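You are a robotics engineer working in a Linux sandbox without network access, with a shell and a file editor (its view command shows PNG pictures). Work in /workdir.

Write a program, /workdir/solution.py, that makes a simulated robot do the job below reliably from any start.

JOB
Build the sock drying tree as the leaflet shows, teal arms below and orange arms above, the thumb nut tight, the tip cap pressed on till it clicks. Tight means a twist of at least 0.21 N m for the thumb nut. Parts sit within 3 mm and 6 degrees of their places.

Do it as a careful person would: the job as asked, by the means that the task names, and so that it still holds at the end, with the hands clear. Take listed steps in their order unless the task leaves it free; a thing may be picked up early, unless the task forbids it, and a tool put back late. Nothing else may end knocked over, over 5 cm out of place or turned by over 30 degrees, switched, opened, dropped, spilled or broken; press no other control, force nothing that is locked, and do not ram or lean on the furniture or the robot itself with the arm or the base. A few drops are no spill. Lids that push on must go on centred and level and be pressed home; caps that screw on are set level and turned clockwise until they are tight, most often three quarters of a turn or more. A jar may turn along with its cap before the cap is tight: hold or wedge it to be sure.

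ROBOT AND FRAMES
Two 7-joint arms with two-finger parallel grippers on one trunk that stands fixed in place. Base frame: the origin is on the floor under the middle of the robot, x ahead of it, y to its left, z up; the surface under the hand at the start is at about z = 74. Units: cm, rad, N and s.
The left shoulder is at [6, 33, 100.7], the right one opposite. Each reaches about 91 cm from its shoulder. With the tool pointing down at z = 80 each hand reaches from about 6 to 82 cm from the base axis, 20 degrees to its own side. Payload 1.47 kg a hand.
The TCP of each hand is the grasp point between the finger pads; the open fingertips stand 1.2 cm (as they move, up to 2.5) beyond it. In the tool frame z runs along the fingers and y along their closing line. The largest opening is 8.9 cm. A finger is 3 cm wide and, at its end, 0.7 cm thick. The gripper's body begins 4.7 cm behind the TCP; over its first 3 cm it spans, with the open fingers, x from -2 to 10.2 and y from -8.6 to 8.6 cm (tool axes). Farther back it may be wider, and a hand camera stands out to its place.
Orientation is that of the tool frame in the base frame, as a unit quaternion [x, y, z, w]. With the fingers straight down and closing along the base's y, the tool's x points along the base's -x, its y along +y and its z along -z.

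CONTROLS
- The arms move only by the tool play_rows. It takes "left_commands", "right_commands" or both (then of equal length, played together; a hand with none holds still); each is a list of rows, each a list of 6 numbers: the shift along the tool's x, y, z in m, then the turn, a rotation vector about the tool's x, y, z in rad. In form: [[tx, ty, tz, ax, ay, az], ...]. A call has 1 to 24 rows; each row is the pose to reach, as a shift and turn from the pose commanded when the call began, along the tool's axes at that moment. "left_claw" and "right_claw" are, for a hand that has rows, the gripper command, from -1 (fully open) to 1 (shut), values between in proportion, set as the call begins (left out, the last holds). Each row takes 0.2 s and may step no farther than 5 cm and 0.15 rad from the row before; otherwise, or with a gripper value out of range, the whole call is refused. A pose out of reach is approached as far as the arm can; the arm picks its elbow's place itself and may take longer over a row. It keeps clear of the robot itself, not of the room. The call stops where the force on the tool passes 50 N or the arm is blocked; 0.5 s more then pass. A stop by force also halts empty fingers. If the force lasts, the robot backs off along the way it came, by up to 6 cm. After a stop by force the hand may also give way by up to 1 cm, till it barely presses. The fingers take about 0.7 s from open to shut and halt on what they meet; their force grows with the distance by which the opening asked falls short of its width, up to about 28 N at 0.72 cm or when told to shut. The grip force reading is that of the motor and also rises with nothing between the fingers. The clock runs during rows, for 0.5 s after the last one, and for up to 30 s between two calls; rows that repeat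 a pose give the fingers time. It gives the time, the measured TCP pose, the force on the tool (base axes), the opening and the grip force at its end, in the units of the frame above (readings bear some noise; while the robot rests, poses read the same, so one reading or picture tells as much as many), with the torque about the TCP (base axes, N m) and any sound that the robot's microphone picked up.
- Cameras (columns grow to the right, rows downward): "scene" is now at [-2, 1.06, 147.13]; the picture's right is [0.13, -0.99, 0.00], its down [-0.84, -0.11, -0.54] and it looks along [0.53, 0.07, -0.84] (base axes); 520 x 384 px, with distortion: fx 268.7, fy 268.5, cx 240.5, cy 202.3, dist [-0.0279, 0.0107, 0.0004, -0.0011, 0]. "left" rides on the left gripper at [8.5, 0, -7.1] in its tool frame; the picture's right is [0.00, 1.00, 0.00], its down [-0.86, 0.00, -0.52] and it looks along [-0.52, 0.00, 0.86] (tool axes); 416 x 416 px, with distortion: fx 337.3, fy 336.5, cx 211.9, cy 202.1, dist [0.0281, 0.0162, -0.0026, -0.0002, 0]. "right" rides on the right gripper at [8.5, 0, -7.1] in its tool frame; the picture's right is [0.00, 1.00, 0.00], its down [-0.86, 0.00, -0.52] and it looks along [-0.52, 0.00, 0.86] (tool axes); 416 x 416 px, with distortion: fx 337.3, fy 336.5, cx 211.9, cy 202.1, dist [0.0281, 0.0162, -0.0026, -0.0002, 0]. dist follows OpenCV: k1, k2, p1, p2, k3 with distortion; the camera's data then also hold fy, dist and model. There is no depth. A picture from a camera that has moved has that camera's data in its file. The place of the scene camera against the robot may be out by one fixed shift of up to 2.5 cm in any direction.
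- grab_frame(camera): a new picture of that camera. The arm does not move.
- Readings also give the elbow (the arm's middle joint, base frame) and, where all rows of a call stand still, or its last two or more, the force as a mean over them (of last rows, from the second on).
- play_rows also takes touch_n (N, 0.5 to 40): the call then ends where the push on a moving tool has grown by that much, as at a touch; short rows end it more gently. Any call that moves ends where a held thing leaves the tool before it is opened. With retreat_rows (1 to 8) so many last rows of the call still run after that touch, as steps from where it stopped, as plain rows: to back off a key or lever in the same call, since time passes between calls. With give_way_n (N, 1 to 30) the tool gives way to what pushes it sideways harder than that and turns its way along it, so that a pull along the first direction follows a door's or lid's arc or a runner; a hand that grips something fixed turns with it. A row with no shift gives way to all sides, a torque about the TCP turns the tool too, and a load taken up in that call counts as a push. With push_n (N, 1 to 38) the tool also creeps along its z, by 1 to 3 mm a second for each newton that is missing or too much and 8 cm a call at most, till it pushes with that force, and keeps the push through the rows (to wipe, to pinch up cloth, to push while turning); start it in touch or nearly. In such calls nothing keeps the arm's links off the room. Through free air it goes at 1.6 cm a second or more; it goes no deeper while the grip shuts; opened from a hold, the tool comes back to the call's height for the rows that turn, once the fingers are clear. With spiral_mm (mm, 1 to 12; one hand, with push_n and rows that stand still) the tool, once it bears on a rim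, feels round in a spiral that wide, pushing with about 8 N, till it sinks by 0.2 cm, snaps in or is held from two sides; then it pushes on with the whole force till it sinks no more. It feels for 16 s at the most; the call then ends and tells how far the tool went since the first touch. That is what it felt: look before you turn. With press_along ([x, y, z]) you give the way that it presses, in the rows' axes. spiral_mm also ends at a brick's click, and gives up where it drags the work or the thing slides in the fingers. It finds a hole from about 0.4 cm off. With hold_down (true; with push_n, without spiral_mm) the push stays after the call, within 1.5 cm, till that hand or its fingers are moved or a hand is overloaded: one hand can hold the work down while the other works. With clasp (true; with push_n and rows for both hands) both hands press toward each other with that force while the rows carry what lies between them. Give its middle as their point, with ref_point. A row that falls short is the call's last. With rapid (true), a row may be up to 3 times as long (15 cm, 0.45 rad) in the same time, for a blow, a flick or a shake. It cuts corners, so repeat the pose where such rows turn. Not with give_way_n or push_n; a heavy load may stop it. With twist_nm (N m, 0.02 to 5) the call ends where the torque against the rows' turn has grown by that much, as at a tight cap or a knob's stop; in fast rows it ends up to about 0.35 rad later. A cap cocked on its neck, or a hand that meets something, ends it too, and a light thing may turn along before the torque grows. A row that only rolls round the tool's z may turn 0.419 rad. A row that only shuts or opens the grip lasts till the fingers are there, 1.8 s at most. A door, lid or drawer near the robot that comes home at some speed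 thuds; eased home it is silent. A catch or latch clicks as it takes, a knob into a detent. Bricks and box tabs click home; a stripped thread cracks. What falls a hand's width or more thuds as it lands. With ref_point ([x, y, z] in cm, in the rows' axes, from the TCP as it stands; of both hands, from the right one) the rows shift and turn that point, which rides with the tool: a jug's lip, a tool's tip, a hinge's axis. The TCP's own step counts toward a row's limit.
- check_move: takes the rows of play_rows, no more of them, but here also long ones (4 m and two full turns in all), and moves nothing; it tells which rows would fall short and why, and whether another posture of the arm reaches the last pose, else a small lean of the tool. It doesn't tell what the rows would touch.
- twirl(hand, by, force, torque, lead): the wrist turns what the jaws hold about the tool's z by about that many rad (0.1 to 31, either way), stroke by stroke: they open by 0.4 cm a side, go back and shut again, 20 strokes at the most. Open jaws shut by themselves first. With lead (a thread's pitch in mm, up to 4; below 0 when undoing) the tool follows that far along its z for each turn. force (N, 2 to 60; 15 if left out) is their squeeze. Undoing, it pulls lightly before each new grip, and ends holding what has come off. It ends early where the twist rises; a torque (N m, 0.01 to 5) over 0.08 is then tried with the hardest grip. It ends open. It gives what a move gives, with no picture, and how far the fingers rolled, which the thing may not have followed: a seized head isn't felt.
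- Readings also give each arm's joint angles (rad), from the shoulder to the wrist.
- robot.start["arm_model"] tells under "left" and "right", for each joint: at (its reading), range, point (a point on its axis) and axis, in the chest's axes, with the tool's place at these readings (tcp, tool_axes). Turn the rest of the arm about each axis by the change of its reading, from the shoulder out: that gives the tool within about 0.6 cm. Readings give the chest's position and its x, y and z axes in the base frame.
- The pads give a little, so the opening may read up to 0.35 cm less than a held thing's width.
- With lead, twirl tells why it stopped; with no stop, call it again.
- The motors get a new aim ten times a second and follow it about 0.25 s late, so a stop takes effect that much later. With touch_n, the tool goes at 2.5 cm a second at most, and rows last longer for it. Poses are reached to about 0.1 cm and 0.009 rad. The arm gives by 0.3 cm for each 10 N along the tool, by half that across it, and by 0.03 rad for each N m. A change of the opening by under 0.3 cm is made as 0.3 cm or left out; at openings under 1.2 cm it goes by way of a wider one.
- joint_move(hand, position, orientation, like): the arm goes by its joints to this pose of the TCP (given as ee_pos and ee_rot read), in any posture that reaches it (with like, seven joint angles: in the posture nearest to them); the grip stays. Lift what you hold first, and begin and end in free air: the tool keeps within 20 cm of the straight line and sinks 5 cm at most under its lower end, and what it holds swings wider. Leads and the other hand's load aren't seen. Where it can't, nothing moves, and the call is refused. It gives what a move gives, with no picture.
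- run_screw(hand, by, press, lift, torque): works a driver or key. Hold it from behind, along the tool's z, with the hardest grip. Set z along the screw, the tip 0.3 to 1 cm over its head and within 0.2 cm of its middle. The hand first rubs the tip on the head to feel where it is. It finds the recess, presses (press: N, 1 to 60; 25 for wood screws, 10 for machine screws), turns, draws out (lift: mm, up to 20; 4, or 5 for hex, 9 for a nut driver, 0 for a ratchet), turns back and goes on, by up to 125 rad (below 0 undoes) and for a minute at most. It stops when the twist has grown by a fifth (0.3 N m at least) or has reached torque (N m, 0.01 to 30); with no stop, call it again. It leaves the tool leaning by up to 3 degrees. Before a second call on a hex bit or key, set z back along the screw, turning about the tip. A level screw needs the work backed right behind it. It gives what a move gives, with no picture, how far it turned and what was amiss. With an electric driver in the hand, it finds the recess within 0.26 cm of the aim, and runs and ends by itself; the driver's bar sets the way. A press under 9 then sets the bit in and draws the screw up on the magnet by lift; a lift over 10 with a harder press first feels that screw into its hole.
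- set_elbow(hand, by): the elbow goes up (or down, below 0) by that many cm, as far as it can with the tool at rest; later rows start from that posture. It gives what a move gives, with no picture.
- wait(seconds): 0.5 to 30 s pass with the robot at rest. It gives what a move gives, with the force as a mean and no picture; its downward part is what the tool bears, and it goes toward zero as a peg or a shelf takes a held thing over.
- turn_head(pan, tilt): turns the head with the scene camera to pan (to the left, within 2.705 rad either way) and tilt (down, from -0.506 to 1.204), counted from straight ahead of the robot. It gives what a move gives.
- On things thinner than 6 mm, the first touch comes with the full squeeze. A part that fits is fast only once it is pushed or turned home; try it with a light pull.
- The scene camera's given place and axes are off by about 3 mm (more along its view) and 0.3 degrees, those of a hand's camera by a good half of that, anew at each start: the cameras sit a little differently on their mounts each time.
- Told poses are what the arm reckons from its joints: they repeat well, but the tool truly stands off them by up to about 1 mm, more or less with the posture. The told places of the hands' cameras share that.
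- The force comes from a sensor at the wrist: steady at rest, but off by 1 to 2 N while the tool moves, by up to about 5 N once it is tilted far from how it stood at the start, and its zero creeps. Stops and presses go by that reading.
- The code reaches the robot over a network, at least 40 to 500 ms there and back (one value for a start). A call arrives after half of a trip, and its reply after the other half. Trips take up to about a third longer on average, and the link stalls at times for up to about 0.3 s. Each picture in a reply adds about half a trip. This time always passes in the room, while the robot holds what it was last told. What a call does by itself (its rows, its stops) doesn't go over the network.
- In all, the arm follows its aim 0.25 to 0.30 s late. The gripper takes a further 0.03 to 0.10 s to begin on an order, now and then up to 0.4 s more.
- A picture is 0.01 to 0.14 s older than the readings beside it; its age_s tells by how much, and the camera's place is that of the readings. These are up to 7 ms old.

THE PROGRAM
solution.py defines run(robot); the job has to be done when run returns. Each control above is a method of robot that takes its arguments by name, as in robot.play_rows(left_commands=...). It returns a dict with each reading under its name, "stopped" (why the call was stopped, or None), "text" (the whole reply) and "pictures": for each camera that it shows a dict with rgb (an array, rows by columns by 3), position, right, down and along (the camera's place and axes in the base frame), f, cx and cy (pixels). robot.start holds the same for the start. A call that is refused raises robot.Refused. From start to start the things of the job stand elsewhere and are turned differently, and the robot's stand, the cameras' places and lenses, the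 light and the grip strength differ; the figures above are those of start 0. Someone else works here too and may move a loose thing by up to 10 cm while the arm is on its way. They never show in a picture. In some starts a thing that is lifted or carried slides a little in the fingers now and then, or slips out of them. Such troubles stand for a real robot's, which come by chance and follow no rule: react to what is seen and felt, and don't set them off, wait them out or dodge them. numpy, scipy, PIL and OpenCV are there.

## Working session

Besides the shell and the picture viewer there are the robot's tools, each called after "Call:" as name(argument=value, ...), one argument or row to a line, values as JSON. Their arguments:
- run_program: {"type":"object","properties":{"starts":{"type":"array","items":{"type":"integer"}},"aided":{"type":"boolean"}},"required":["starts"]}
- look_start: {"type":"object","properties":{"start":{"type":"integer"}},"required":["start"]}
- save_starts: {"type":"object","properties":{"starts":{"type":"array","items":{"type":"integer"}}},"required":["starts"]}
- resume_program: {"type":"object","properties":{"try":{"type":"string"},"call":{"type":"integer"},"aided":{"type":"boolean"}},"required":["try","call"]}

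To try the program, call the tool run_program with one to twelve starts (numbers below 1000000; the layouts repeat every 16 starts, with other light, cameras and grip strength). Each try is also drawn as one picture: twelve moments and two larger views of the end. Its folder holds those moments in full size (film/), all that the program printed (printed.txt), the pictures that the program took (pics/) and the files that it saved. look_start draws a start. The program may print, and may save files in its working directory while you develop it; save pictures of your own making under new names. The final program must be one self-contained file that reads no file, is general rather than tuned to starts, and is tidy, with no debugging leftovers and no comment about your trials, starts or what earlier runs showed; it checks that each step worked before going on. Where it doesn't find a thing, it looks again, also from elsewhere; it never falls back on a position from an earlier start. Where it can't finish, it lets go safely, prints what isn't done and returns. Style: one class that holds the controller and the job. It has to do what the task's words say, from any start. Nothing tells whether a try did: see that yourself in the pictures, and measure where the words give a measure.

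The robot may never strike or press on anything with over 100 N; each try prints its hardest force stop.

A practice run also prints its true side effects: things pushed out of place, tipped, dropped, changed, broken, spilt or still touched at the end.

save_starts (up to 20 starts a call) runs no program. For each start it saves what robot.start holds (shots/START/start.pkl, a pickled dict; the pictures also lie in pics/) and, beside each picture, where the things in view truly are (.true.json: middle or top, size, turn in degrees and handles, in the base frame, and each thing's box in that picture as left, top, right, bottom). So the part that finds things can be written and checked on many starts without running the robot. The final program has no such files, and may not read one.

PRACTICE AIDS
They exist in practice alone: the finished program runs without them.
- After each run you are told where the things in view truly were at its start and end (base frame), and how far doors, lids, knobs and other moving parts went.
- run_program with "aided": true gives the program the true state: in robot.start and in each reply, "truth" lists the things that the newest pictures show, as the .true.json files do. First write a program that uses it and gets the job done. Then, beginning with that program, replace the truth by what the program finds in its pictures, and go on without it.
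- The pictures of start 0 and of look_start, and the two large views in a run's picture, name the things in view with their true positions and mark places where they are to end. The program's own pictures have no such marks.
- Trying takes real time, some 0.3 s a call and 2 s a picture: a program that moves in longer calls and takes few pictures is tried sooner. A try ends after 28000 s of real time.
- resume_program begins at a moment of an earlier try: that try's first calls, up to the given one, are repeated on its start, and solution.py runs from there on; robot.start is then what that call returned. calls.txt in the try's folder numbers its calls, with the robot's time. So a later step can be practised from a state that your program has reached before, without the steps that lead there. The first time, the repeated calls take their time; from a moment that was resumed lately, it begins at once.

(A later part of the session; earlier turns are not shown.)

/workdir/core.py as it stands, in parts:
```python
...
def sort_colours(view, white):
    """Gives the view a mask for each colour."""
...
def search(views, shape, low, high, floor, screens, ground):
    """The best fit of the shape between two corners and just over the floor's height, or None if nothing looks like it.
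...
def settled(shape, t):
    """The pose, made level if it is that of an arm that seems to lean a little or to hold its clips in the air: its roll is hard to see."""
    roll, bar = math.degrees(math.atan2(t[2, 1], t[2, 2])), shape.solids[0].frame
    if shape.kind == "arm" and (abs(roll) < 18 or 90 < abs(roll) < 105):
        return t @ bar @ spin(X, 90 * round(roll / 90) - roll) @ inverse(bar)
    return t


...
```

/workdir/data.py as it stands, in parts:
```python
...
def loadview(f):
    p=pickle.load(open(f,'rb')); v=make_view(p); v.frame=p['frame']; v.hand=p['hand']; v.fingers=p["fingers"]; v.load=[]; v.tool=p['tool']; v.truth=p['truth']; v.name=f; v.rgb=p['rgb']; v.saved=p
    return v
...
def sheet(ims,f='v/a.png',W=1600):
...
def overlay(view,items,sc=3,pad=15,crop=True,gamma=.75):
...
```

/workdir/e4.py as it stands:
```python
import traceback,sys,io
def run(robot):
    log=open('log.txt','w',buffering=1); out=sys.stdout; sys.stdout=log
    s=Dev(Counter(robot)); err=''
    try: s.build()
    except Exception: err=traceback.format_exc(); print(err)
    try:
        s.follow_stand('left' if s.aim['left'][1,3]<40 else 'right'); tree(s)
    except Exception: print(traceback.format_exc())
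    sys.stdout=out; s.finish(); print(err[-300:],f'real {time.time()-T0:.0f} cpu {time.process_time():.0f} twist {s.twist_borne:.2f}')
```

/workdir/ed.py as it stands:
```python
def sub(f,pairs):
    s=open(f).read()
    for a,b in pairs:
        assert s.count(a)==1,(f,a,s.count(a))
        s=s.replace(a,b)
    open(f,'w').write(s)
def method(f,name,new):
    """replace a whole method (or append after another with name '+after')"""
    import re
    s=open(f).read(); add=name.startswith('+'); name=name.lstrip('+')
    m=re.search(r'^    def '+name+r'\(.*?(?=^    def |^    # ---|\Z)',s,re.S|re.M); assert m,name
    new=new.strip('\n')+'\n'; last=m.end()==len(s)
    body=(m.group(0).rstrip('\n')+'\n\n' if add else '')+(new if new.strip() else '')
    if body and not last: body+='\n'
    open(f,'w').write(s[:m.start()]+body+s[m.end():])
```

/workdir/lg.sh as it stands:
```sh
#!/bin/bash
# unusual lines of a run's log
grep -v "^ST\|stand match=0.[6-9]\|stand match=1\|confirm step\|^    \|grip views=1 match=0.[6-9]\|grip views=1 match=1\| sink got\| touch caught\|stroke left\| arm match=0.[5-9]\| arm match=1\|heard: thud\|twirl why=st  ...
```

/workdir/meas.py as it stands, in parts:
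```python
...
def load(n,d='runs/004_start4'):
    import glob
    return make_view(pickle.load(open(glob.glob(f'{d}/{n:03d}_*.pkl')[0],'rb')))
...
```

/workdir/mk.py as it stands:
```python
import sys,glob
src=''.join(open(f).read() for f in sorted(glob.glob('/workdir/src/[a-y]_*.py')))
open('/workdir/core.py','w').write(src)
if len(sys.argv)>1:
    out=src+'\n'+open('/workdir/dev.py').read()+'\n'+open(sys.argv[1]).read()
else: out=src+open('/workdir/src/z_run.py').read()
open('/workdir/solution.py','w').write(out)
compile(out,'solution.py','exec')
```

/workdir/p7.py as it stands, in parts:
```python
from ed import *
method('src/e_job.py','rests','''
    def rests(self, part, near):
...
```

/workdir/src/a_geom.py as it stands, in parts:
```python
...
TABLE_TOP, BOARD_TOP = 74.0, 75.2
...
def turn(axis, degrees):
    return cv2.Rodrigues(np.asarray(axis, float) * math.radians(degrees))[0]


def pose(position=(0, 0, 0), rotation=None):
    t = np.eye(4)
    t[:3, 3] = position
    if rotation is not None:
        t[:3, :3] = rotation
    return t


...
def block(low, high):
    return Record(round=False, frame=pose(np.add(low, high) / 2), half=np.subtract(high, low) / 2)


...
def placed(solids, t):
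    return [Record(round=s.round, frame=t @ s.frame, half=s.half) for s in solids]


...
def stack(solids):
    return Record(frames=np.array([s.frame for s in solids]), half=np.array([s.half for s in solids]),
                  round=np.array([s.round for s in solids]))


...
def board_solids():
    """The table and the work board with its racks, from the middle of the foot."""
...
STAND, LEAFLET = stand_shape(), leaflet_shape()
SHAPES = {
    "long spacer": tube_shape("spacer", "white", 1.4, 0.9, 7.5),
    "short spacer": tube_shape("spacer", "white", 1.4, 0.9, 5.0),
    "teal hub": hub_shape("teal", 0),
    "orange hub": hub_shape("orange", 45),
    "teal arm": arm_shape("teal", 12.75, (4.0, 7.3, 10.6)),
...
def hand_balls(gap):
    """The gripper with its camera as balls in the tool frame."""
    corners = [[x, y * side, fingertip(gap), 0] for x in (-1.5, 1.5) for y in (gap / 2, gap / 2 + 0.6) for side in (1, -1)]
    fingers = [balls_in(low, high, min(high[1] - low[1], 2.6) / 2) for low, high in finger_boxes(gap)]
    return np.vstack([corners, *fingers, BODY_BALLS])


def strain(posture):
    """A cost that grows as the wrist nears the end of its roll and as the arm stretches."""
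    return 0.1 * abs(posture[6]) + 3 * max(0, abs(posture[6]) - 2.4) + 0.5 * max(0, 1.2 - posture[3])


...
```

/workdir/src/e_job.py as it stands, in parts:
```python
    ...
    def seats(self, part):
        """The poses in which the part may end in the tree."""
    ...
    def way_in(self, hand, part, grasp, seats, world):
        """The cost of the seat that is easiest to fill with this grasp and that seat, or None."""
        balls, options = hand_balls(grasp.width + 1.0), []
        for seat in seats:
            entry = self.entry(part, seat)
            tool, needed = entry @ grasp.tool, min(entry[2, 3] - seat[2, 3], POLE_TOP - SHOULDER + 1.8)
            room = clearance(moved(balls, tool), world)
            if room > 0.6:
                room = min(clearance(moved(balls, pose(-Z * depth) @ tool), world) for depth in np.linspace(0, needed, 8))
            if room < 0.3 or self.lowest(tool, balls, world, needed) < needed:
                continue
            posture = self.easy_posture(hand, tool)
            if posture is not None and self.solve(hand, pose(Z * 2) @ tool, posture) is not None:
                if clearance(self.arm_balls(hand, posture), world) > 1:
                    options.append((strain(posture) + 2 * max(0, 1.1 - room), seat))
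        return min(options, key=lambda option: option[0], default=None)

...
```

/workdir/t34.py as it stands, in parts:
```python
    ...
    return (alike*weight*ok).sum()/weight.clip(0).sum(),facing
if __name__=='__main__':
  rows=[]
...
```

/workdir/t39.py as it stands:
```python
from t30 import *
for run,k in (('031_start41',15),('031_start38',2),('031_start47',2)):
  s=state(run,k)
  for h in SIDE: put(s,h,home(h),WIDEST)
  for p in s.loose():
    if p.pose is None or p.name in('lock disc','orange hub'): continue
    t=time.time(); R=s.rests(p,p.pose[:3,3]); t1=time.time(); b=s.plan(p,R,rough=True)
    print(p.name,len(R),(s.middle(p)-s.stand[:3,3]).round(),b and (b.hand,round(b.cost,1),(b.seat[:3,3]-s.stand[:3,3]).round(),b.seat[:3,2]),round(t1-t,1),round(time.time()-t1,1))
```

```bash
cd /workdir; cat > p8.py <<'EOF'
from ed import *
sub('src/e_job.py',[
('''        balls, options = hand_balls(grasp.width + 1.0), []
        for seat in seats:
            entry''','''        balls, options = hand_balls(grasp.width + 1.0), []
        ways = [np.linalg.norm((seat - (self.aim[hand] if part.pose is None else part.pose))[:2, 3]) for seat in seats]
        for k in np.argsort(ways):
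            seat, detour = seats[k], 0.03 * (ways[k] - min(ways))
            if any(cost < detour for cost, _ in options):
                break
            entry'''),
('options.append((strain(posture) + 2 * max(0, 1.1 - room), seat))','options.append((detour + strain(posture) + 2 * max(0, 1.1 - room), seat))'),
])
EOF
python3 p8.py; python3 mk.py e4.py; timeout 560 python3 -u t39.py | cut -c1-150 | tail -14
```

```text
orange arm 46 [-12. -23.   4.] ('right', np.float64(2.5), array([-13., -10.,   3.]), array([0., 0., 1.])) 1.6 1.6
thumb nut 32 [-13.   5.   1.] ('left', np.float64(4.7), array([-8., 15.,  1.]), array([0., 0., 1.])) 0.3 10.1
tip cap 96 [-18.  19.  -0.] ('right', np.float64(8.0), array([-8., 15.,  2.]), array([-0.71, -0.71,  0.  ])) 0.7 1.2
teal arm 52 [-12.  25.   4.] ('right', np.float64(3.1), array([-14.,   9.,   3.]), array([0., 0., 1.])) 1.6 4.2
teal arm 53 [-4. 25.  4.] ('left', np.float64(1.9), array([-6., 17.,  3.]), array([0., 0., 1.])) 1.5 0.7
teal arm 49 [-9. 34.  3.] ('left', np.float64(4.0), array([-14.,  35.,   3.]), array([0., 0., 1.])) 1.5 7.6
teal arm 66 [ 1. 25.  4.] ('left', np.float64(1.8), array([ 4., 27.,  3.]), array([0., 0., 1.])) 1.5 1.1
short spacer 64 [11.  3.  2.] ('left', np.float64(0.5), array([-12., -13.,   3.]), array([0., 0., 1.])) 0.6 0.7
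orange arm 78 [  1. -24.   4.] ('right', np.float64(2.3), array([-13.,  10.,   3.]), array([0., 0., 1.])) 1.4 5.5
orange arm 75 [  7. -41.   2.] ('right', np.float64(1.2), array([  8., -38.,   3.]), array([0., 0., 1.])) 1.5 0.1
orange arm 63 [-12. -24.   4.] ('left', np.float64(3.1), array([-13., -10.,   3.]), array([0., 0., 1.])) 1.5 2.8
orange arm 70 [  0. -33.   3.] ('right', np.float64(1.0), array([  6., -33.,   3.]), array([0., 0., 1.])) 1.4 0.1
thumb nut 32 [ -2. -15.   1.] ('right', np.float64(2.7), array([ 10., -35.,   1.]), array([0., 0., 1.])) 0.2 11.6
tip cap 96 [-15.   6.   1.] ('left', np.float64(2.1), array([-10., -13.,   1.]), array([0., 0., 1.])) 0.7 35.6
```

Call:
run_program(
  starts=[54,55,56,58,60,61,49,59],
  aided=true,
)

```text
start 54: the program ran to its end; ended at 1964 s after 964 calls; force stops 0; side effects: none; picture: runs/032_start54/film.png
truly, at the start (base frame, cm): long spacer middle [53.4, 20.9, 78.9], turned 151.0 degrees; teal hub middle [49.6, 40.0, 76.0], turned -93.0 degrees; teal clip arm middle [26.7, 34.0, 77.6], turned -80.0 degrees; teal clip arm middle [37.7, 37.8, 76.9], turned -179.0 degrees; teal clip arm middle [36.3, 28.3, 77.5], turned 90.0 degrees; teal clip arm middle [40.8, 28.3, 77.5], turned 90.0 degrees; lock disc middle [49.3, 27.7, 76.3], turned -90.0 degrees; short spacer middle [58.2, 0.3, 75.4], turned 96.0 degrees; orange hub middle [54.8, -35.6, 75.7], turned -124.0 degrees; orange clip arm middle [27.3, -20.4, 77.5], turned -90.0 degrees; orange clip arm middle [31.8, -20.4, 77.5], turned -90.0 degrees; orange clip arm middle [27.6, -31.1, 76.9], turned -150.0 degrees; orange clip arm middle [44.6, -18.5, 76.9], turned -90.0 degrees; lock disc middle [49.3, -21.3, 76.3], turned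 -90.0 degrees; thumb nut middle [26.8, 8.4, 75.9], turned 153.0 degrees; yellow tip cap middle [21.5, 22.2, 75.0], turned -107.0 degrees
truly, at the end (base frame, cm): long spacer middle [39.8, 3.1, 81.9], turned -104.0 degrees; teal hub middle [39.8, 3.2, 86.5], turned 0.0 degrees; teal clip arm middle [31.7, 3.2, 86.4], turned -180.0 degrees; teal clip arm middle [39.8, -4.9, 86.4], turned -90.0 degrees; teal clip arm middle [39.8, 11.2, 86.4], turned 90.0 degrees; teal clip arm middle [47.9, 3.2, 86.4], turned 0.0 degrees; lock disc middle [39.8, 3.2, 88.5], turned 0.0 degrees; short spacer middle [39.8, 3.1, 91.3], turned -90.0 degrees; orange hub middle [39.8, 3.2, 94.6], turned -89.0 degrees; orange clip arm middle [44.3, 8.0, 94.5], turned 46.0 degrees; orange clip arm middle [44.5, -1.3, 94.5], turned -44.0 degrees; orange clip arm middle [35.0, 7.7, 94.5], turned 137.0 degrees; orange clip arm middle [35.2, -1.5, 94.5], turned -134.0 degrees; lock disc middle [39.9, 3.1, 96.6], turned -128.0 degrees; thumb nut middle [39.8, 3.2, 97.6], turned 50.0 degrees; yellow tip cap middle [39.8, 3.2, 99.7], turned 123.0 degrees
The tree is built.
 real 2682 cpu 367 twist 0.27

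start 55: the program ran to its end; ended at 1795 s after 932 calls; force stops 0; side effects: none; picture: runs/032_start55/film.png
truly, at the start (base frame, cm): long spacer middle [60.6, 29.0, 77.7], turned -81.0 degrees; teal hub middle [50.5, 49.5, 75.5], turned 93.0 degrees; teal clip arm middle [62.1, 44.0, 75.1], turned 48.0 degrees; teal clip arm middle [36.8, 33.3, 77.5], turned 90.0 degrees; teal clip arm middle [41.3, 33.3, 77.5], turned 90.0 degrees; teal clip arm middle [45.8, 33.3, 77.5], turned 90.0 degrees; lock disc middle [54.3, 32.7, 76.3], turned -90.0 degrees; short spacer middle [58.2, 5.3, 77.7], turned -159.0 degrees; orange hub middle [61.1, -32.6, 74.8], turned -77.0 degrees; orange clip arm middle [36.7, -17.3, 77.5], turned 70.0 degrees; orange clip arm middle [44.4, -28.8, 76.9], turned 74.0 degrees; orange clip arm middle [60.9, -13.4, 75.7], turned -101.0 degrees; orange clip arm middle [57.4, -25.8, 76.9], turned 180.0 degrees; lock disc middle [54.3, -16.3, 76.3], turned -90.0 degrees; thumb nut middle [28.0, 34.0, 75.5], turned 132.0 degrees; yellow tip cap middle [30.3, 8.9, 76.2], turned -51.0 degrees
truly, at the end (base frame, cm): long spacer middle [44.5, 8.6, 81.9], turned 8.0 degrees; teal hub middle [44.4, 8.6, 86.5], turned 178.0 degrees; teal clip arm middle [36.3, 9.0, 86.4], turned 178.0 degrees; teal clip arm middle [44.1, 0.6, 86.4], turned -93.0 degrees; teal clip arm middle [44.6, 16.7, 86.4], turned 88.0 degrees; teal clip arm middle [52.5, 8.3, 86.5], turned -2.0 degrees; lock disc middle [44.4, 8.6, 96.5], turned 160.0 degrees; short spacer middle [44.4, 8.6, 91.3], turned 108.0 degrees; orange hub middle [44.4, 8.6, 94.6], turned 86.0 degrees; orange clip arm middle [49.2, 13.0, 94.5], turned 42.0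 degrees; orange clip arm middle [40.0, 13.5, 94.5], turned 133.0 degrees; orange clip arm middle [39.4, 4.3, 94.5], turned -139.0 degrees; orange clip arm middle [48.8, 3.7, 94.5], turned -48.0 degrees; lock disc middle [44.4, 8.7, 88.5], turned -3.0 degrees; thumb nut middle [44.4, 8.6, 97.5], turned -54.0 degrees; yellow tip cap middle [44.4, 8.6, 99.7], turned -68.0 degrees
   slow travel True 9 [ 40. -42. 112.]
The tree is built.
 real 2338 cpu 221 twist 0.39

start 56: the program ran to its end; ended at 1633 s after 873 calls; force stops 0; side effects: none; picture: runs/032_start56/film.png
truly, at the start (base frame, cm): long spacer middle [56.0, 19.1, 77.7], turned 140.0 degrees; teal hub middle [49.3, 36.7, 76.0], turned -90.0 degrees; teal clip arm middle [55.8, 30.2, 75.7], turned -102.0 degrees; teal clip arm middle [31.8, 28.3, 77.5], turned 90.0 degrees; teal clip arm middle [37.5, 47.1, 74.5], turned -169.0 degrees; teal clip arm middle [53.6, 45.0, 75.7], turned -162.0 degrees; lock disc middle [49.3, 27.7, 76.3], turned -90.0 degrees; short spacer middle [57.1, -6.4, 75.4], turned 97.0 degrees; orange hub middle [56.2, -33.4, 75.5], turned 119.0 degrees; orange clip arm middle [27.1, -21.4, 77.5], turned 89.0 degrees; orange clip arm middle [31.8, -20.3, 77.5], turned -90.0 degrees; orange clip arm middle [38.7, -33.3, 76.9], turned 157.0 degrees; orange clip arm middle [35.2, -21.8, 77.5], turned 77.0 degrees; lock disc middle [49.3, -21.3, 76.3], turned -90.0 degrees; thumb nut middle [30.3, 18.6, 75.9], turned -17.0 degrees; yellow tip cap middle [24.2, -11.8, 76.2], turned -123.0 degrees
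truly, at the end (base frame, cm): long spacer middle [39.9, 3.1, 81.9], turned -138.0 degrees; teal hub middle [39.9, 3.1, 86.5], turned 0.0 degrees; teal clip arm middle [39.9, 11.2, 86.4], turned 90.0 degrees; teal clip arm middle [39.8, -5.0, 86.4], turned -90.0 degrees; teal clip arm middle [31.8, 3.1, 86.4], turned 180.0 degrees; lock disc middle [39.9, 3.1, 96.6], turned -98.0 degrees; short spacer middle [39.9, 3.1, 91.3], turned 6.0 degrees; orange hub middle [39.9, 3.1, 94.6], turned -179.0 degrees; orange clip arm middle [35.3, 7.8, 94.5], turned 134.0 degrees; orange clip arm middle [35.3, -1.6, 94.5], turned -134.0 degrees; orange clip arm middle [44.6, 7.7, 94.5], turned 44.0 degrees; orange clip arm middle [44.6, -1.5, 94.5], turned -44.0 degrees; lock disc middle [39.9, 3.1, 88.5], turned -76.0 degrees; thumb nut middle [39.9, 3.1, 97.6], turned -87.0 degrees; yellow tip cap middle [39.9, 3.1, 99.7], turned -151.0 degrees
The tree is built.
 real 2308 cpu 273 twist 0.29

start 58: the program ran to its end; ended at 1334 s after 751 calls; force stops 0; side effects: none; picture: runs/032_start58/film.png
truly, at the start (base frame, cm): long spacer middle [55.4, 20.9, 77.7], turned 79.0 degrees; teal hub middle [38.8, 41.3, 76.0], turned 80.0 degrees; teal clip arm middle [27.3, 28.3, 77.5], turned 90.0 degrees; teal clip arm middle [31.8, 28.3, 77.5], turned 90.0 degrees; teal clip arm middle [52.2, 39.3, 76.9], turned 99.0 degrees; teal clip arm middle [40.8, 28.3, 77.5], turned 90.0 degrees; lock disc middle [49.3, 27.7, 76.3], turned -90.0 degrees; short spacer middle [57.0, -2.0, 75.4], turned 88.0 degrees; orange hub middle [45.0, -37.5, 75.6], turned 171.0 degrees; orange clip arm middle [36.5, -19.8, 77.5], turned -96.0 degrees; orange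 clip arm middle [56.5, -28.8, 75.7], turned -106.0 degrees; orange clip arm middle [36.0, -35.3, 76.8], turned -130.0 degrees; orange clip arm middle [27.3, -21.2, 77.5], turned 93.0 degrees; lock disc middle [49.3, -21.3, 76.3], turned -90.0 degrees; thumb nut middle [23.0, 0.0, 75.4], turned 146.0 degrees; yellow tip cap middle [28.4, 10.5, 76.2], turned -122.0 degrees
truly, at the end (base frame, cm): long spacer middle [39.7, 3.2, 81.9], turned 172.0 degrees; teal hub middle [39.8, 3.2, 86.5], turned -91.0 degrees; teal clip arm middle [31.7, 3.3, 86.4], turned 179.0 degrees; teal clip arm middle [39.9, 11.3, 86.4], turned 89.0 degrees; teal clip arm middle [39.7, -4.9, 86.4], turned -91.0 degrees; lock disc middle [39.7, 3.2, 88.5], turned -1.0 degrees; short spacer middle [39.8, 3.2, 91.3], turned 89.0 degrees; orange hub middle [39.8, 3.2, 94.6], turned 0.0 degrees; orange clip arm middle [44.5, 7.9, 94.5], turned 45.0 degrees; orange clip arm middle [35.2, -1.5, 94.5], turned -135.0 degrees; orange clip arm middle [44.5, -1.4, 94.5], turned -45.0 degrees; orange clip arm middle [35.1, 7.8, 94.5], turned 135.0 degrees; lock disc middle [39.8, 3.3, 96.6], turned -25.0 degrees; thumb nut middle [39.8, 3.2, 97.6], turned 134.0 degrees; yellow tip cap middle [39.8, 3.2, 99.7], turned 131.0 degrees
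The tree is built.
 real 1799 cpu 183 twist 0.27

start 60: the program ran to its end; ended at 1842 s after 839 calls; force stops 0; side effects: none; picture: runs/032_start60/film.png
truly, at the start (base frame, cm): long spacer middle [60.7, 22.3, 77.7], turned -52.0 degrees; teal hub middle [60.6, 47.3, 75.5], turned 26.0 degrees; teal clip arm middle [31.3, 38.3, 77.5], turned -87.0 degrees; teal clip arm middle [36.8, 33.3, 77.5], turned 90.0 degrees; teal clip arm middle [41.3, 33.3, 77.5], turned 90.0 degrees; teal clip arm middle [46.0, 43.4, 76.9], turned -164.0 degrees; lock disc middle [54.3, 32.7, 76.3], turned -90.0 degrees; short spacer middle [57.5, -5.9, 77.7], turned 103.0 degrees; orange hub middle [44.9, -28.2, 76.0], turned -130.0 degrees; orange clip arm middle [36.6, -28.4, 76.9], turned 107.0 degrees; orange clip arm middle [31.7, -22.7, 77.3], turned -90.0 degrees; orange clip arm middle [48.0, -18.4, 75.7], turned -90.0 degrees; orange clip arm middle [62.0, -25.5, 75.7], turned -41.0 degrees; lock disc middle [54.3, -16.3, 76.3], turned -90.0 degrees; thumb nut middle [47.5, -7.0, 75.9], turned -60.0 degrees; yellow tip cap middle [39.6, -5.3, 76.2], turned 161.0 degrees
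truly, at the end (base frame, cm): long spacer middle [44.9, 8.1, 81.9], turned 43.0 degrees; teal hub middle [44.9, 8.2, 86.5], turned 0.0 degrees; teal clip arm middle [36.8, 8.3, 86.4], turned 179.0 degrees; teal clip arm middle [44.9, 16.2, 86.4], turned 90.0 degrees; teal clip arm middle [53.0, 8.1, 86.5], turned -1.0 degrees; teal clip arm middle [44.7, 0.1, 86.4], turned -91.0 degrees; lock disc middle [44.9, 8.2, 96.6], turned -101.0 degrees; short spacer middle [44.8, 8.2, 91.3], turned -109.0 degrees; orange hub middle [44.8, 8.2, 94.6], turned 0.0 degrees; orange clip arm middle [49.5, 3.5, 94.5], turned -45.0 degrees; orange clip arm middle [40.2, 3.5, 94.5], turned -135.0 degrees; orange clip arm middle [40.4, 13.0, 94.5], turned 132.0 degrees; orange clip arm middle [49.6, 12.7, 94.5], turned 42.0 degrees; lock disc middle [44.9, 8.2, 88.5], turned -18.0 degrees; thumb nut middle [44.8, 8.2, 97.6], turned 19.0 degrees; yellow tip cap middle [44.8, 8.2, 99.7], turned -169.0 degrees
The tree is built.
 real 2484 cpu 275 twist 0.27

start 61: the program ran to its end; ended at 1558 s after 843 calls; force stops 0; side effects: none; picture: runs/032_start61/film.png
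truly, at the start (base frame, cm): long spacer middle [57.6, 4.6, 75.4], turned 91.0 degrees; teal hub middle [51.2, 33.1, 75.7], turned 129.0 degrees; teal clip arm middle [27.3, 18.3, 77.5], turned 90.0 degrees; teal clip arm middle [31.8, 18.3, 77.5], turned 90.0 degrees; teal clip arm middle [38.0, 27.9, 77.3], turned 89.0 degrees; teal clip arm middle [40.8, 18.3, 77.5], turned 90.0 degrees; lock disc middle [49.3, 17.7, 76.3], turned -90.0 degrees; short spacer middle [57.8, -4.0, 75.4], turned -94.0 degrees; orange hub middle [56.8, -42.3, 75.4], turned 100.0 degrees; orange clip arm middle [45.4, -48.7, 75.7], turned -133.0 degrees; orange clip arm middle [27.0, -30.3, 77.5], turned -67.0 degrees; orange clip arm middle [31.5, -38.2, 76.9], turned -176.0 degrees; orange clip arm middle [40.3, -35.1, 77.5], turned 102.0 degrees; lock disc middle [49.3, -31.3, 76.3], turned -90.0 degrees; thumb nut middle [39.6, -19.2, 75.9], turned 65.0 degrees; yellow tip cap middle [44.7, -22.6, 76.2], turned -178.0 degrees
truly, at the end (base frame, cm): long spacer middle [39.9, -6.9, 81.9], turned -89.0 degrees; teal hub middle [39.8, -6.9, 86.5], turned 180.0 degrees; teal clip arm middle [31.8, -6.9, 86.4], turned -180.0 degrees; teal clip arm middle [39.9, 1.2, 86.4], turned 90.0 degrees; teal clip arm middle [39.8, -14.9, 86.4], turned -90.0 degrees; teal clip arm middle [47.9, -7.0, 86.4], turned -1.0 degrees; lock disc middle [39.8, -6.8, 96.6], turned -175.0 degrees; short spacer middle [39.8, -6.9, 91.3], turned -2.0 degrees; orange hub middle [39.9, -6.9, 94.6], turned -179.0 degrees; orange clip arm middle [44.5, -2.2, 94.5], turned 45.0 degrees; orange clip arm middle [44.5, -11.5, 94.5], turned -45.0 degrees; orange clip arm middle [35.3, -2.2, 94.5], turned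 134.0 degrees; orange clip arm middle [35.1, -11.4, 94.5], turned -137.0 degrees; lock disc middle [39.9, -6.9, 88.5], turned 90.0 degrees; thumb nut middle [39.9, -6.8, 97.6], turned 114.0 degrees; yellow tip cap middle [39.9, -6.8, 99.7], turned -58.0 degrees
The tree is built.
 real 2083 cpu 215 twist 0.27

start 49: the program ran to its end; ended at 1635 s after 839 calls; force stops 0; side effects: none; picture: runs/032_start49/film.png
truly, at the start (base frame, cm): long spacer middle [57.7, 17.5, 75.4], turned 91.0 degrees; teal hub middle [53.4, 49.2, 75.5], turned 172.0 degrees; teal clip arm middle [27.3, 33.3, 77.5], turned 90.0 degrees; teal clip arm middle [31.8, 33.3, 77.5], turned 90.0 degrees; teal clip arm middle [36.3, 33.3, 77.5], turned 90.0 degrees; teal clip arm middle [44.3, 37.7, 76.9], turned 91.0 degrees; lock disc middle [49.3, 32.7, 76.3], turned -90.0 degrees; short spacer middle [46.0, -5.6, 77.7], turned 6.0 degrees; orange hub middle [30.7, -25.8, 76.0], turned -24.0 degrees; orange clip arm middle [27.3, -15.3, 77.5], turned -90.0 degrees; orange clip arm middle [38.5, -16.1, 76.9], turned -26.0 degrees; orange clip arm middle [48.8, -34.4, 75.7], turned 59.0 degrees; orange clip arm middle [48.3, -24.4, 76.9], turned 137.0 degrees; lock disc middle [49.3, -16.3, 76.3], turned -90.0 degrees; thumb nut middle [30.9, -6.3, 75.9], turned 50.0 degrees; yellow tip cap middle [40.0, -8.3, 76.2], turned 135.0 degrees
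truly, at the end (base frame, cm): long spacer middle [39.9, 8.3, 81.9], turned 30.0 degrees; teal hub middle [39.9, 8.2, 86.5], turned 90.0 degrees; teal clip arm middle [31.8, 8.4, 86.4], turned 179.0 degrees; teal clip arm middle [40.1, 16.3, 86.4], turned 88.0 degrees; teal clip arm middle [47.9, 8.2, 86.4], turned -1.0 degrees; teal clip arm middle [39.6, 0.2, 86.4], turned -92.0 degrees; lock disc middle [39.9, 8.2, 88.5], turned 14.0 degrees; short spacer middle [39.7, 8.3, 91.3], turned 104.0 degrees; orange hub middle [39.8, 8.3, 94.6], turned 89.0 degrees; orange clip arm middle [44.5, 3.7, 94.5], turned -43.0 degrees; orange clip arm middle [44.5, 12.8, 94.5], turned 45.0 degrees; orange clip arm middle [35.2, 13.0, 94.5], turned 134.0 degrees; orange clip arm middle [35.1, 3.7, 94.5], turned -135.0 degrees; lock disc middle [39.8, 8.2, 96.6], turned -114.0 degrees; thumb nut middle [39.8, 8.3, 97.6], turned -53.0 degrees; yellow tip cap middle [39.8, 8.3, 99.7], turned 65.0 degrees
The tree is built.
 real 2257 cpu 233 twist 0.27

start 59: the program ran to its end; ended at 1442 s after 824 calls; force stops 0; side effects: none; picture: runs/032_start59/film.png
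truly, at the start (base frame, cm): long spacer middle [62.2, 20.0, 78.9], turned -2.0 degrees; teal hub middle [64.7, 44.2, 75.7], turned 24.0 degrees; teal clip arm middle [37.3, 33.3, 77.5], turned 90.0 degrees; teal clip arm middle [59.1, 51.1, 75.7], turned -10.0 degrees; teal clip arm middle [43.1, 46.1, 76.9], turned -161.0 degrees; teal clip arm middle [50.8, 33.3, 77.5], turned 90.0 degrees; lock disc middle [59.3, 32.7, 76.3], turned -90.0 degrees; short spacer middle [67.1, -5.3, 75.4], turned -90.0 degrees; orange hub middle [64.2, -26.4, 75.9], turned 12.0 degrees; orange clip arm middle [57.1, -33.2, 75.7], turned 164.0 degrees; orange clip arm middle [41.8, -15.4, 77.5], turned -90.0 degrees; orange clip arm middle [46.3, -15.4, 77.5], turned -90.0 degrees; orange clip arm middle [45.5, -23.4, 76.9], turned 14.0 degrees; lock disc middle [59.3, -16.3, 76.3], turned -90.0 degrees; thumb nut middle [37.5, -5.8, 75.9], turned 1.0 degrees; yellow tip cap middle [35.3, 9.6, 76.2], turned 80.0 degrees
truly, at the end (base frame, cm): long spacer middle [49.8, 8.1, 81.9], turned 116.0 degrees; teal hub middle [49.8, 8.2, 86.5], turned 91.0 degrees; teal clip arm middle [49.7, 16.2, 86.5], turned 90.0 degrees; teal clip arm middle [49.8, 0.1, 86.4], turned -89.0 degrees; teal clip arm middle [41.7, 8.0, 86.5], turned -179.0 degrees; teal clip arm middle [57.8, 8.1, 86.4], turned 0.0 degrees; lock disc middle [49.8, 8.2, 96.6], turned -101.0 degrees; short spacer middle [49.8, 8.1, 91.3], turned 165.0 degrees; orange hub middle [49.8, 8.2, 94.6], turned 1.0 degrees; orange clip arm middle [45.1, 12.8, 94.5], turned 136.0 degrees; orange clip arm middle [54.5, 3.5, 94.5], turned -45.0 degrees; orange clip arm middle [45.2, 3.5, 94.5], turned -134.0 degrees; orange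 clip arm middle [54.4, 12.8, 94.5], turned 45.0 degrees; lock disc middle [49.8, 8.2, 88.5], turned 74.0 degrees; thumb nut middle [49.8, 8.2, 97.6], turned -33.0 degrees; yellow tip cap middle [49.8, 8.2, 99.7], turned -10.0 degrees
The tree is built.
 real 1798 cpu 165 twist 0.29
```

```bash
cd /workdir; sed -i 's/grip views=1 match=0.\[6-9\]\\|grip views=1 match=1/grip views=. match=0.[6-9]\\|grip views=. match=1/' lg.sh; for s in 54 55 56 58 60 61 49 59; do echo "#### $s  teal at end: $(tail -18 runs/032_start$s/log.txt | grep -c 'teal clip')"; ./lg.sh 032_start$s 120 | grep -v "pick name\|^==\|foot heading\| sides errors\|turned" | head -34; grep "final sides" runs/032_start$s/log.txt; done
```

```text
#### 54  teal at end: 4
   slow travel True 7 [ 37.99   3.81 105.52]
 373/63 put down name=short spacer at=[49.8 36.33 77.7]
 435/79 put down name=thumb nut at=[31.77 18.2 75.92]
 681/115 no plan name=teal arm at=[37.67 37.8 78.39] axis=[0 0 1]
 703/121 meeting at=[32.53 -15.68 88.98] grasp=[8.13 -0 1.03]
 793/123 spiral got=[0.05 -0.2 -2.25] 
 953/130 spiral got=[0.02 -0.06 -6.66] 
 1217/139 spiral got=[0.31 -0.03 -2.62] 
 1489/168 no plan name=thumb nut at=[31.62 18.04 75.59] axis=[0.05 -0.01 1]
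 1531/172 put down name=thumb nut at=[31.77 18.26 75.66]
   slow travel False 6 [32.87 19.84 94.  ]
   slow travel False 5 [32.1  20.16 94.  ]
 1565/190 come near at=[33.44 19.22 94]
 1631/197 spiral got=[-0.06 -0.11 -2.95] 
 1964/200 twists twists=[0 0.27] zero=-0.02
 2034/209 grip views=1 match=0.43 count=44 change=[-0.13 -0.07 -0.18 0 1.52 -0]
 2120/210 spiral got=[-0.69 0.58 -1.59] 
 2136/210 stand match=0.50 count=2 shift=[0.02 0.01 0]
   slow travel False 14 [ 40. -42. 112.]
   slow travel False 16 [ 49.74  -1.11 101.44]
   slow travel False 5 [ 51.89  -5.16 109.48]
   slow travel False 4 [29.57  6.79 97.09]
   slow travel False 3 [29.05  8.64 97.09]
   slow travel False 14 [ 47.52 -30.3  103.03]
   slow travel False 15 [ 46.31 -30.26  97.61]
   slow travel False 14 [ 49.54 -30.36 112.05]
   slow travel False 14 [ 47.45 -29.88 103.03]
   slow travel False 14 [ 46.34 -30.36  97.61]
   slow travel False 14 [ 49.31 -29.08 112.05]
 2340/345 come near at=[47.4 -30.7 103.03]
   slow travel True 5 [ 47.4  -30.7  103.03]
 2368/348 no plan name=tip cap at=[31.83 20.72 76.3] axis=[0.85 0.53 -0.01]
 2410/351 put down name=tip cap at=[31.72 18.3 76.12]
 2469/357 grip views=1 match=0.41 count=51 change=[0.03 -0.11 0.07 4.08 0.01 0]
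 1980/203 final sides errors=[0.11 0.11 0.14 0.12] lower=[-0.01 0.02 0.01 -0.04]
#### 55  teal at end: 4
 374/48 spiral got=[-0.08 0.03 -7.91] 
 388/49 unsure name=short spacer views=2 score=0.87
 421/51 put down name=short spacer at=[36.85 -6.76 77.67]
 485/70 put down name=tip cap at=[32.77 -2.74 76.24]
 497/72 no plan name=teal arm at=[63.1 43.13 75.26] axis=[0.74 -0.67 0.05]
 519/77 wrong width gap=0.00
 523/77 close failed error=[0.06 0.17 -0.14 -0.52 -0.23 0.01]
 532/79 no plan name=teal arm at=[62.68 43.55 75.24] axis=[0.8 -0.59 0.08]
 554/86 meeting at=[43.76 -12.49 89.04] grasp=[3.23 -0 1.26]
 631/89 put down name=teal arm at=[34.72 21.33 78.25]
   slow travel False 3 [ 54.53  -3.16 107.52]
 970/116 spiral got=[-0.1 -0.03 -7.37] 
 1066/119 spiral got=[-0.03 -0.09 -6.68] 
 1447/156 no plan name=thumb nut at=[27.91 34.03 75.37] axis=[-0.61 0 0.79]
   PLAY failed right 696 short [32.16 30.35 82.1 ] gap 4.0
 1508/164 put down name=thumb nut at=[32.42 33.84 77.79]
 1541/175 not there match=0.82 count=73 filled=0.48 seen=7.00
 1633/185 spiral got=[-0.14 -0.14 -2.98] 
 2153/199 twists twists=[0 0.23 0.22 0.39] zero=0.02
 2245/209 spiral got=[-0.05 0.03 -1.62] 
 2169/202 final sides errors=[-0.1 -0.03 -0.16 -0.12] lower=[-0.01 0.04 0.01 -0.03]
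#### 56  teal at end: 4
 334/60 no plan name=teal arm at=[37.23 48.27 74.73] axis=[-0.18 0.98 -0]
 361/72 meeting at=[37.8 -20.51 88.96] grasp=[8 0 1.29]
   PLAY failed left 142 short [ 42.2  -18.41  90.32] gap 3.48
   PLAY failed left 144 short [ 41.97 -18.55  90.21] gap 3.48
   PLAY failed left 146 short [ 41.16 -18.23  88.73] gap 3.48
 418/74 put down name=teal arm at=[43.18 -20.76 83.48]
 435/76 unsure name=teal arm views=2 score=None
 448/79 unsure name=teal arm views=4 score=None
 509/91 no plan name=teal arm at=[44.25 -21.03 76.93] axis=[0.37 -0.86 -0.37]
 525/96 wrong width gap=0.00
 526/96 close failed error=[0.01 -0 0.01 0.21 0.04 -0.19]
   slow travel False 4 [ 33.03  10.6  104.69]
 722/118 no plan name=teal arm at=[43.89 -20.39 76] axis=[0.49 -0.87 0.08]
 736/123 close failed error=[-0.02 0.03 -0.18 0.03 -0.12 0.03]
 747/124 no plan name=teal arm at=[43.88 -20.3 75.81] axis=[0.51 -0.86 0.08]
 768/130 meeting at=[41.13 -18.05 88.96] grasp=[3.23 -0 1.26]
 832/132 put down name=teal arm at=[35.77 28.16 78.39]
 1000/140 spiral got=[0.05 0.07 -6.09] 
 1070/142 spiral got=[-0.06 -0.03 -6.66] 
   slow travel False 10 [ 27.99   6.41 115.45]
   slow travel False 13 [ 24.17  10.17 119.95]
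   slow travel False 10 [ 31.89   8.92 115.45]
 1440/194 spiral got=[-0.32 -0.13 -2.02] 
 1545/201 spiral got=[0.06 0.05 -2] 
 1604/208 unsure name=lock disc views=2 score=0.90
 1688/215 spiral got=[-0.17 0.08 -3.95] 
 1787/239 put down name=thumb nut at=[31.81 18.23 75.74]
 1882/257 spiral got=[-0.08 0.02 -2.9] 
 2178/260 twists twists=[0 0.29] zero=-0.02
 2191/262 final sides errors=[-0.02 -0.04 0.08 0.1] lower=[0 -0.06 0.06 -0]
#### 58  teal at end: 4
 367/57 put down name=short spacer at=[49.75 -29.8 77.64]
   slow travel True 9 [22.88  0.04 88.98]
 437/72 put down name=thumb nut at=[31.77 -11.88 75.86]
   slow travel False 8 [ 40.75  -7.33 112.9 ]
 1313/160 spiral got=[0.03 0.11 -3.02] 
 1629/163 twists twists=[0 0.27] zero=-0.01
 1657/170 no plan name=tip cap at=[28.06 10.4 75.57] axis=[-0.09 0.05 0.99]
 1643/165 final sides errors=[0.06 0.06 0.14 0.16] lower=[-0.01 0.01 -0.03 0.08]
#### 60  teal at end: 4
 356/46 spiral got=[-0.09 0.01 -7.48] 
 418/56 put down name=thumb nut at=[48.85 -8.86 75.78]
 466/61 put down name=tip cap at=[36.83 -6.78 76.27]
 608/69 spiral got=[-0.04 0.1 -1.94] 
   slow travel False 10 [ 38.99  -1.4  107.37]
   slow travel False 6 [ 37.63   1.52 104.67]
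 918/111 spiral got=[-0.06 0.01 -7.35] 
 986/114 review name=thumb nut filled=0.01 seen=2.03
 1105/119 spiral got=[-0.11 0.06 -6.66] 
 1123/121 no plan name=orange arm at=[49.33 -18.39 75.77] axis=[0.99 0 0.12]
 1180/128 put down name=thumb nut at=[44.88 -26.73 75.82]
   slow travel False 10 [ 33.06  11.57 115.31]
   slow travel False 17 [ 29.28  15.37 119.81]
   slow travel False 7 [ 36.98  14.06 115.31]
   PLAY failed right 514 short [ 42.52   5.97 100.34] gap 2.21
 1343/173 come near at=[40.19 6.34 105.82]
 1480/197 come near at=[41.23 19.63 115.41]
   slow travel False 18 [ 41.23  19.63 115.41]
   slow travel False 7 [ 43.5   17.35 112.71]
 1510/210 come near at=[37.44 23.43 119.91]
 1561/212 no plan name=orange arm at=[49.32 -18.38 75.78] axis=[0.99 0 0.12]
 1583/217 meeting at=[46.84 -19.81 88.99] grasp=[5 0 1.29]
 1640/226 come near at=[32.32 5.63 115.44]
   slow travel False 10 [ 32.32   5.63 115.44]
 1877/257 spiral got=[-0.05 0.01 -2.9] 
 2332/260 twists twists=[0 0.22 0.19 0.14 0.08 0.04 -0.04 0.25 0.27] zero=0.03
 2349/263 final sides errors=[-0.13 0.05 -0.15 -0.03] lower=[0.01 -0.06 0.07 -0.01]
#### 61  teal at end: 4
   slow travel True 8 [ 39.73  -5.74 105.85]
 244/53 review name=thumb nut filled=0.23 seen=5.79
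 320/59 stand match=0.56 count=25 shift=[0.06 -0.01 -0]
 352/59 stand match=0.39 count=266 shift=[0.08 0.01 -0.02]
 411/62 spiral got=[-0.07 0.21 -7.97] 
 479/71 put down name=short spacer at=[49.82 26.17 77.68]
 517/75 put down name=thumb nut at=[47.78 -39.81 76.08]
 566/84 put down name=tip cap at=[43.72 -23.91 76.45]
 685/101 come near at=[25.27 6.87 112.18]
   slow travel False 4 [ 39.69 -14.78  92.83]
 837/118 put down name=teal arm at=[33.81 28.1 78.35]
 1007/127 spiral got=[-0.04 0.1 -8.53] 
   slow travel False 14 [ 25.24  -6.41 115.78]
   slow travel False 5 [ 27.5   -8.7  113.08]
 1232/171 come near at=[21.46 -2.6 120.28]
   slow travel True 10 [ 21.46  -2.6  120.28]
 1377/180 spiral got=[-0.05 0.18 -2.17] 
 1598/204 spiral got=[-0.15 0.1 -2.88] 
 1927/207 twists twists=[0 0.27] zero=-0.03
 1998/212 spiral got=[-0 0.03 -1.77] 
 1941/209 final sides errors=[-0.15 -0.04 0.04 0.09] lower=[0.04 0.11 -0.04 -0.11]
#### 49  teal at end: 4
   slow travel True 7 [ 39.47   5.32 105.5 ]
 298/53 spiral got=[-0.05 -0.05 -8.95] 
   PLAY failed right 144 stopped in row 5 (right hand): the held thing left the tool; the commanded pose is now the meas
 402/57 dropped name=short spacer at=[45.92 -5.59 85.09]
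 444/67 put down name=tip cap at=[39.75 -8.73 76.3]
   slow travel False 4 [ 25.11  -3.96 111.94]
   slow travel False 4 [ 47.24   2.77 104.74]
   slow travel True 3 [ 30.55 -25.82  89.14]
 884/119 unsure name=orange hub views=2 score=0.92
 1027/124 spiral got=[-0.02 -0.15 -6.7] 
   PLAY failed right 436 stopped in row 3 (right hand): the held thing left the tool; the commanded pose is now the meas
 1065/128 dropped name=orange arm at=[38.23 -13.22 87.33]
   slow travel False 6 [ 43.03   1.89 112.85]
   slow travel False 10 [ 28.41  11.93 115.55]
   slow travel False 8 [ 30.69   9.66 112.85]
   slow travel False 10 [ 24.62  15.72 120.05]
 1564/202 spiral got=[-0.02 -0.1 -2.96] 
 2000/210 twists twists=[0 0.23 0.27] zero=0.01
 2059/219 not there match=0.23 count=39 filled=0.27 seen=5.02
 2074/220 unsure name=tip cap views=2 score=0.99
 2101/225 not there match=0.36 count=39 filled=0.26 seen=5.03
 2019/213 final sides errors=[0.04 0.16 -0 0.05] lower=[-0.02 -0.19 0.02 0.3]
#### 59  teal at end: 4
 204/43 review name=thumb nut filled=0.40 seen=5.23
 306/50 not there match=0.09 count=137 filled=0.00 seen=0.00
 314/51 moved name=teal hub by=[7.82 -0.05 -0.91]
 396/69 put down name=tip cap at=[37.76 19.2 76.17]
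   slow travel False 9 [ 34.97  -5.51 112.  ]
 956/111 spiral got=[-0.04 -0.18 -2.11] 
 1099/120 review name=thumb nut filled=0.35 seen=7.64
 1125/122 come near at=[41.72 -1.92 99.54]
 1680/155 twists twists=[0 0.24 0.29] zero=-0.01
 1695/158 final sides errors=[0.04 -0.11 -0.04 -0.08] lower=[0.03 0 -0.13 -0]
```

```bash
cd /workdir; grep -h "grip views" runs/032_*/log.txt | cut -d' ' -f4 | sort | uniq -c; cat > t40.py <<'EOF'
# close-up pairs of small parts: run search, compare with truth
from data import *
import sys,os
def truth_pose(t):
    n=t['name']
    if 'clip' in n:
        so=SHAPES['teal arm' if 'teal' in n else 'orange arm']
        return placed(so.solids if t['tilt']<45 else [block([-.4,-1.9,-1.5],[so.length-.3,1.9,-.4])],pose(t['centre'],turn(Z,t['yaw']))@pose([-(so.length/2-.31),0,.94]))
    for k,so in SHAPES.items():
        if k in n: return placed(so.solids,pose(t['centre'],turn(Z,t['yaw'])@turn(X,90 if 45<t['tilt']<135 else 0)))
    return []
if not os.path.exists('small.pk'):
  out=[]
  for d in sorted(glob.glob('runs/029_*')+glob.glob('runs/03[1-9]_*')):
    prev=None; board=None
    for f in sorted(glob.glob(d+'/*.pkl')):
        p=pickle.load(open(f,'rb'))
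        if p['hand'] is None or p.get('held') or p.get('white') is None or p.get('stand') is None: prev=None; continue
        if board is None: board=p['stand']
        eye=p['frame'][:3,3]; aims=[p['frame'][:3,:3]@turn(X,a)@Z for a in(-8,8)]; hit=None
        for t in p['truth']:
            if any(k in t['name'] for k in('thumb nut','tip cap','lock disc','spacer','hub')):
                c=np.array(t['centre']); r=np.linalg.norm(c-eye)
                if c[2]<81 and 17<r<29 and min(np.linalg.norm(np.cross(c-eye,a)) for a in aims)<1.6: hit=t
        if hit and prev and np.linalg.norm(np.subtract(hit['centre'],prev[1]['centre']))<.3:
            out.append((prev[0],f,hit,board)); prev=None
        else: prev=hit and (f,hit)
  pickle.dump(out,open('small.pk','wb'))
def cases(name):
  for a,b,t,board in pickle.load(open('small.pk','rb')):
    if name not in t['name']: continue
    vs=[loadview(a),loadview(b)]
    for v in vs: sort_colours(v,v.saved['white'])
    sh=[s for k,s in SHAPES.items() if k in t['name']][0]
    things=placed(STAND.solids,vs[0].saved['stand']); seen=[t['centre']]
    for o in vs[0].truth+vs[1].truth:
        if all(np.linalg.norm(np.subtract(o['centre'],c))>.5 for c in seen): things+=truth_pose(o); seen.append(o['centre'])
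    yield a,t,vs,sh,things[0 if sh.colour in('grey','white') else 1:],stack(placed(board_solids(),board)+things)
if __name__=='__main__':
  ims=[];E=[]
  for a,t,vs,sh,scr,g in cases(sys.argv[1]):
    c=np.array(t['centre']); r=search(vs,sh,c[:2]-9,c[:2]+9,TABLE_TOP,scr,g)
    if r is None: print('none',a,t['centre']); continue
    P=settled(sh,r.pose); d=P[:3,3]-c; tl=math.degrees(math.acos(np.clip(P[2,2],-1,1))); tt=t['tilt'] if sh.kind=='cap' else min(t['tilt'],180-t['tilt']); E.append([*d,tl-tt,r.score])
    if np.abs(d).max()>.22 or abs(tl-tt)>9:
        print(a[5:],t['centre'],t['tilt'],d,round(tl),round(r.score,2),round(r.match,2))
        if len(ims)<40: ims+=[overlay(v,[(sh,P)],sc=float(sys.argv[2]),pad=10) for v in vs]
  print(len(E),np.mean(E,0),np.std(E,0)); ims and sheet(ims,W=2000)
EOF
python3 mk.py e4.py; time python3 t40.py nut 2.6
```

```text
     97 views=1
     65 views=2
029_start42/209_left.pkl [22.9, 0.0, 75.4] 37 [-0.05  0.19 -0.28] 36 1.26 0.84
031_start38/229_left.pkl [29.8, 18.3, 75.9] 0 [-0.16 -0.14 -0.28] 1 1.17 0.74
031_start38/233_left.pkl [29.8, 18.3, 75.9] 0 [-0.29 -0.16 -0.64] 4 1.14 0.84
031_start38/235_left.pkl [29.8, 18.3, 75.9] 0 [-0.22 -0.14 -0.52] 3 1.19 0.84
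44 [-0.02  0.    0.01  0.91  1.26] [0.07 0.07 0.16 0.71 0.05]
real	0m20.575s
user	0m15.409s
sys	0m1.702s
```

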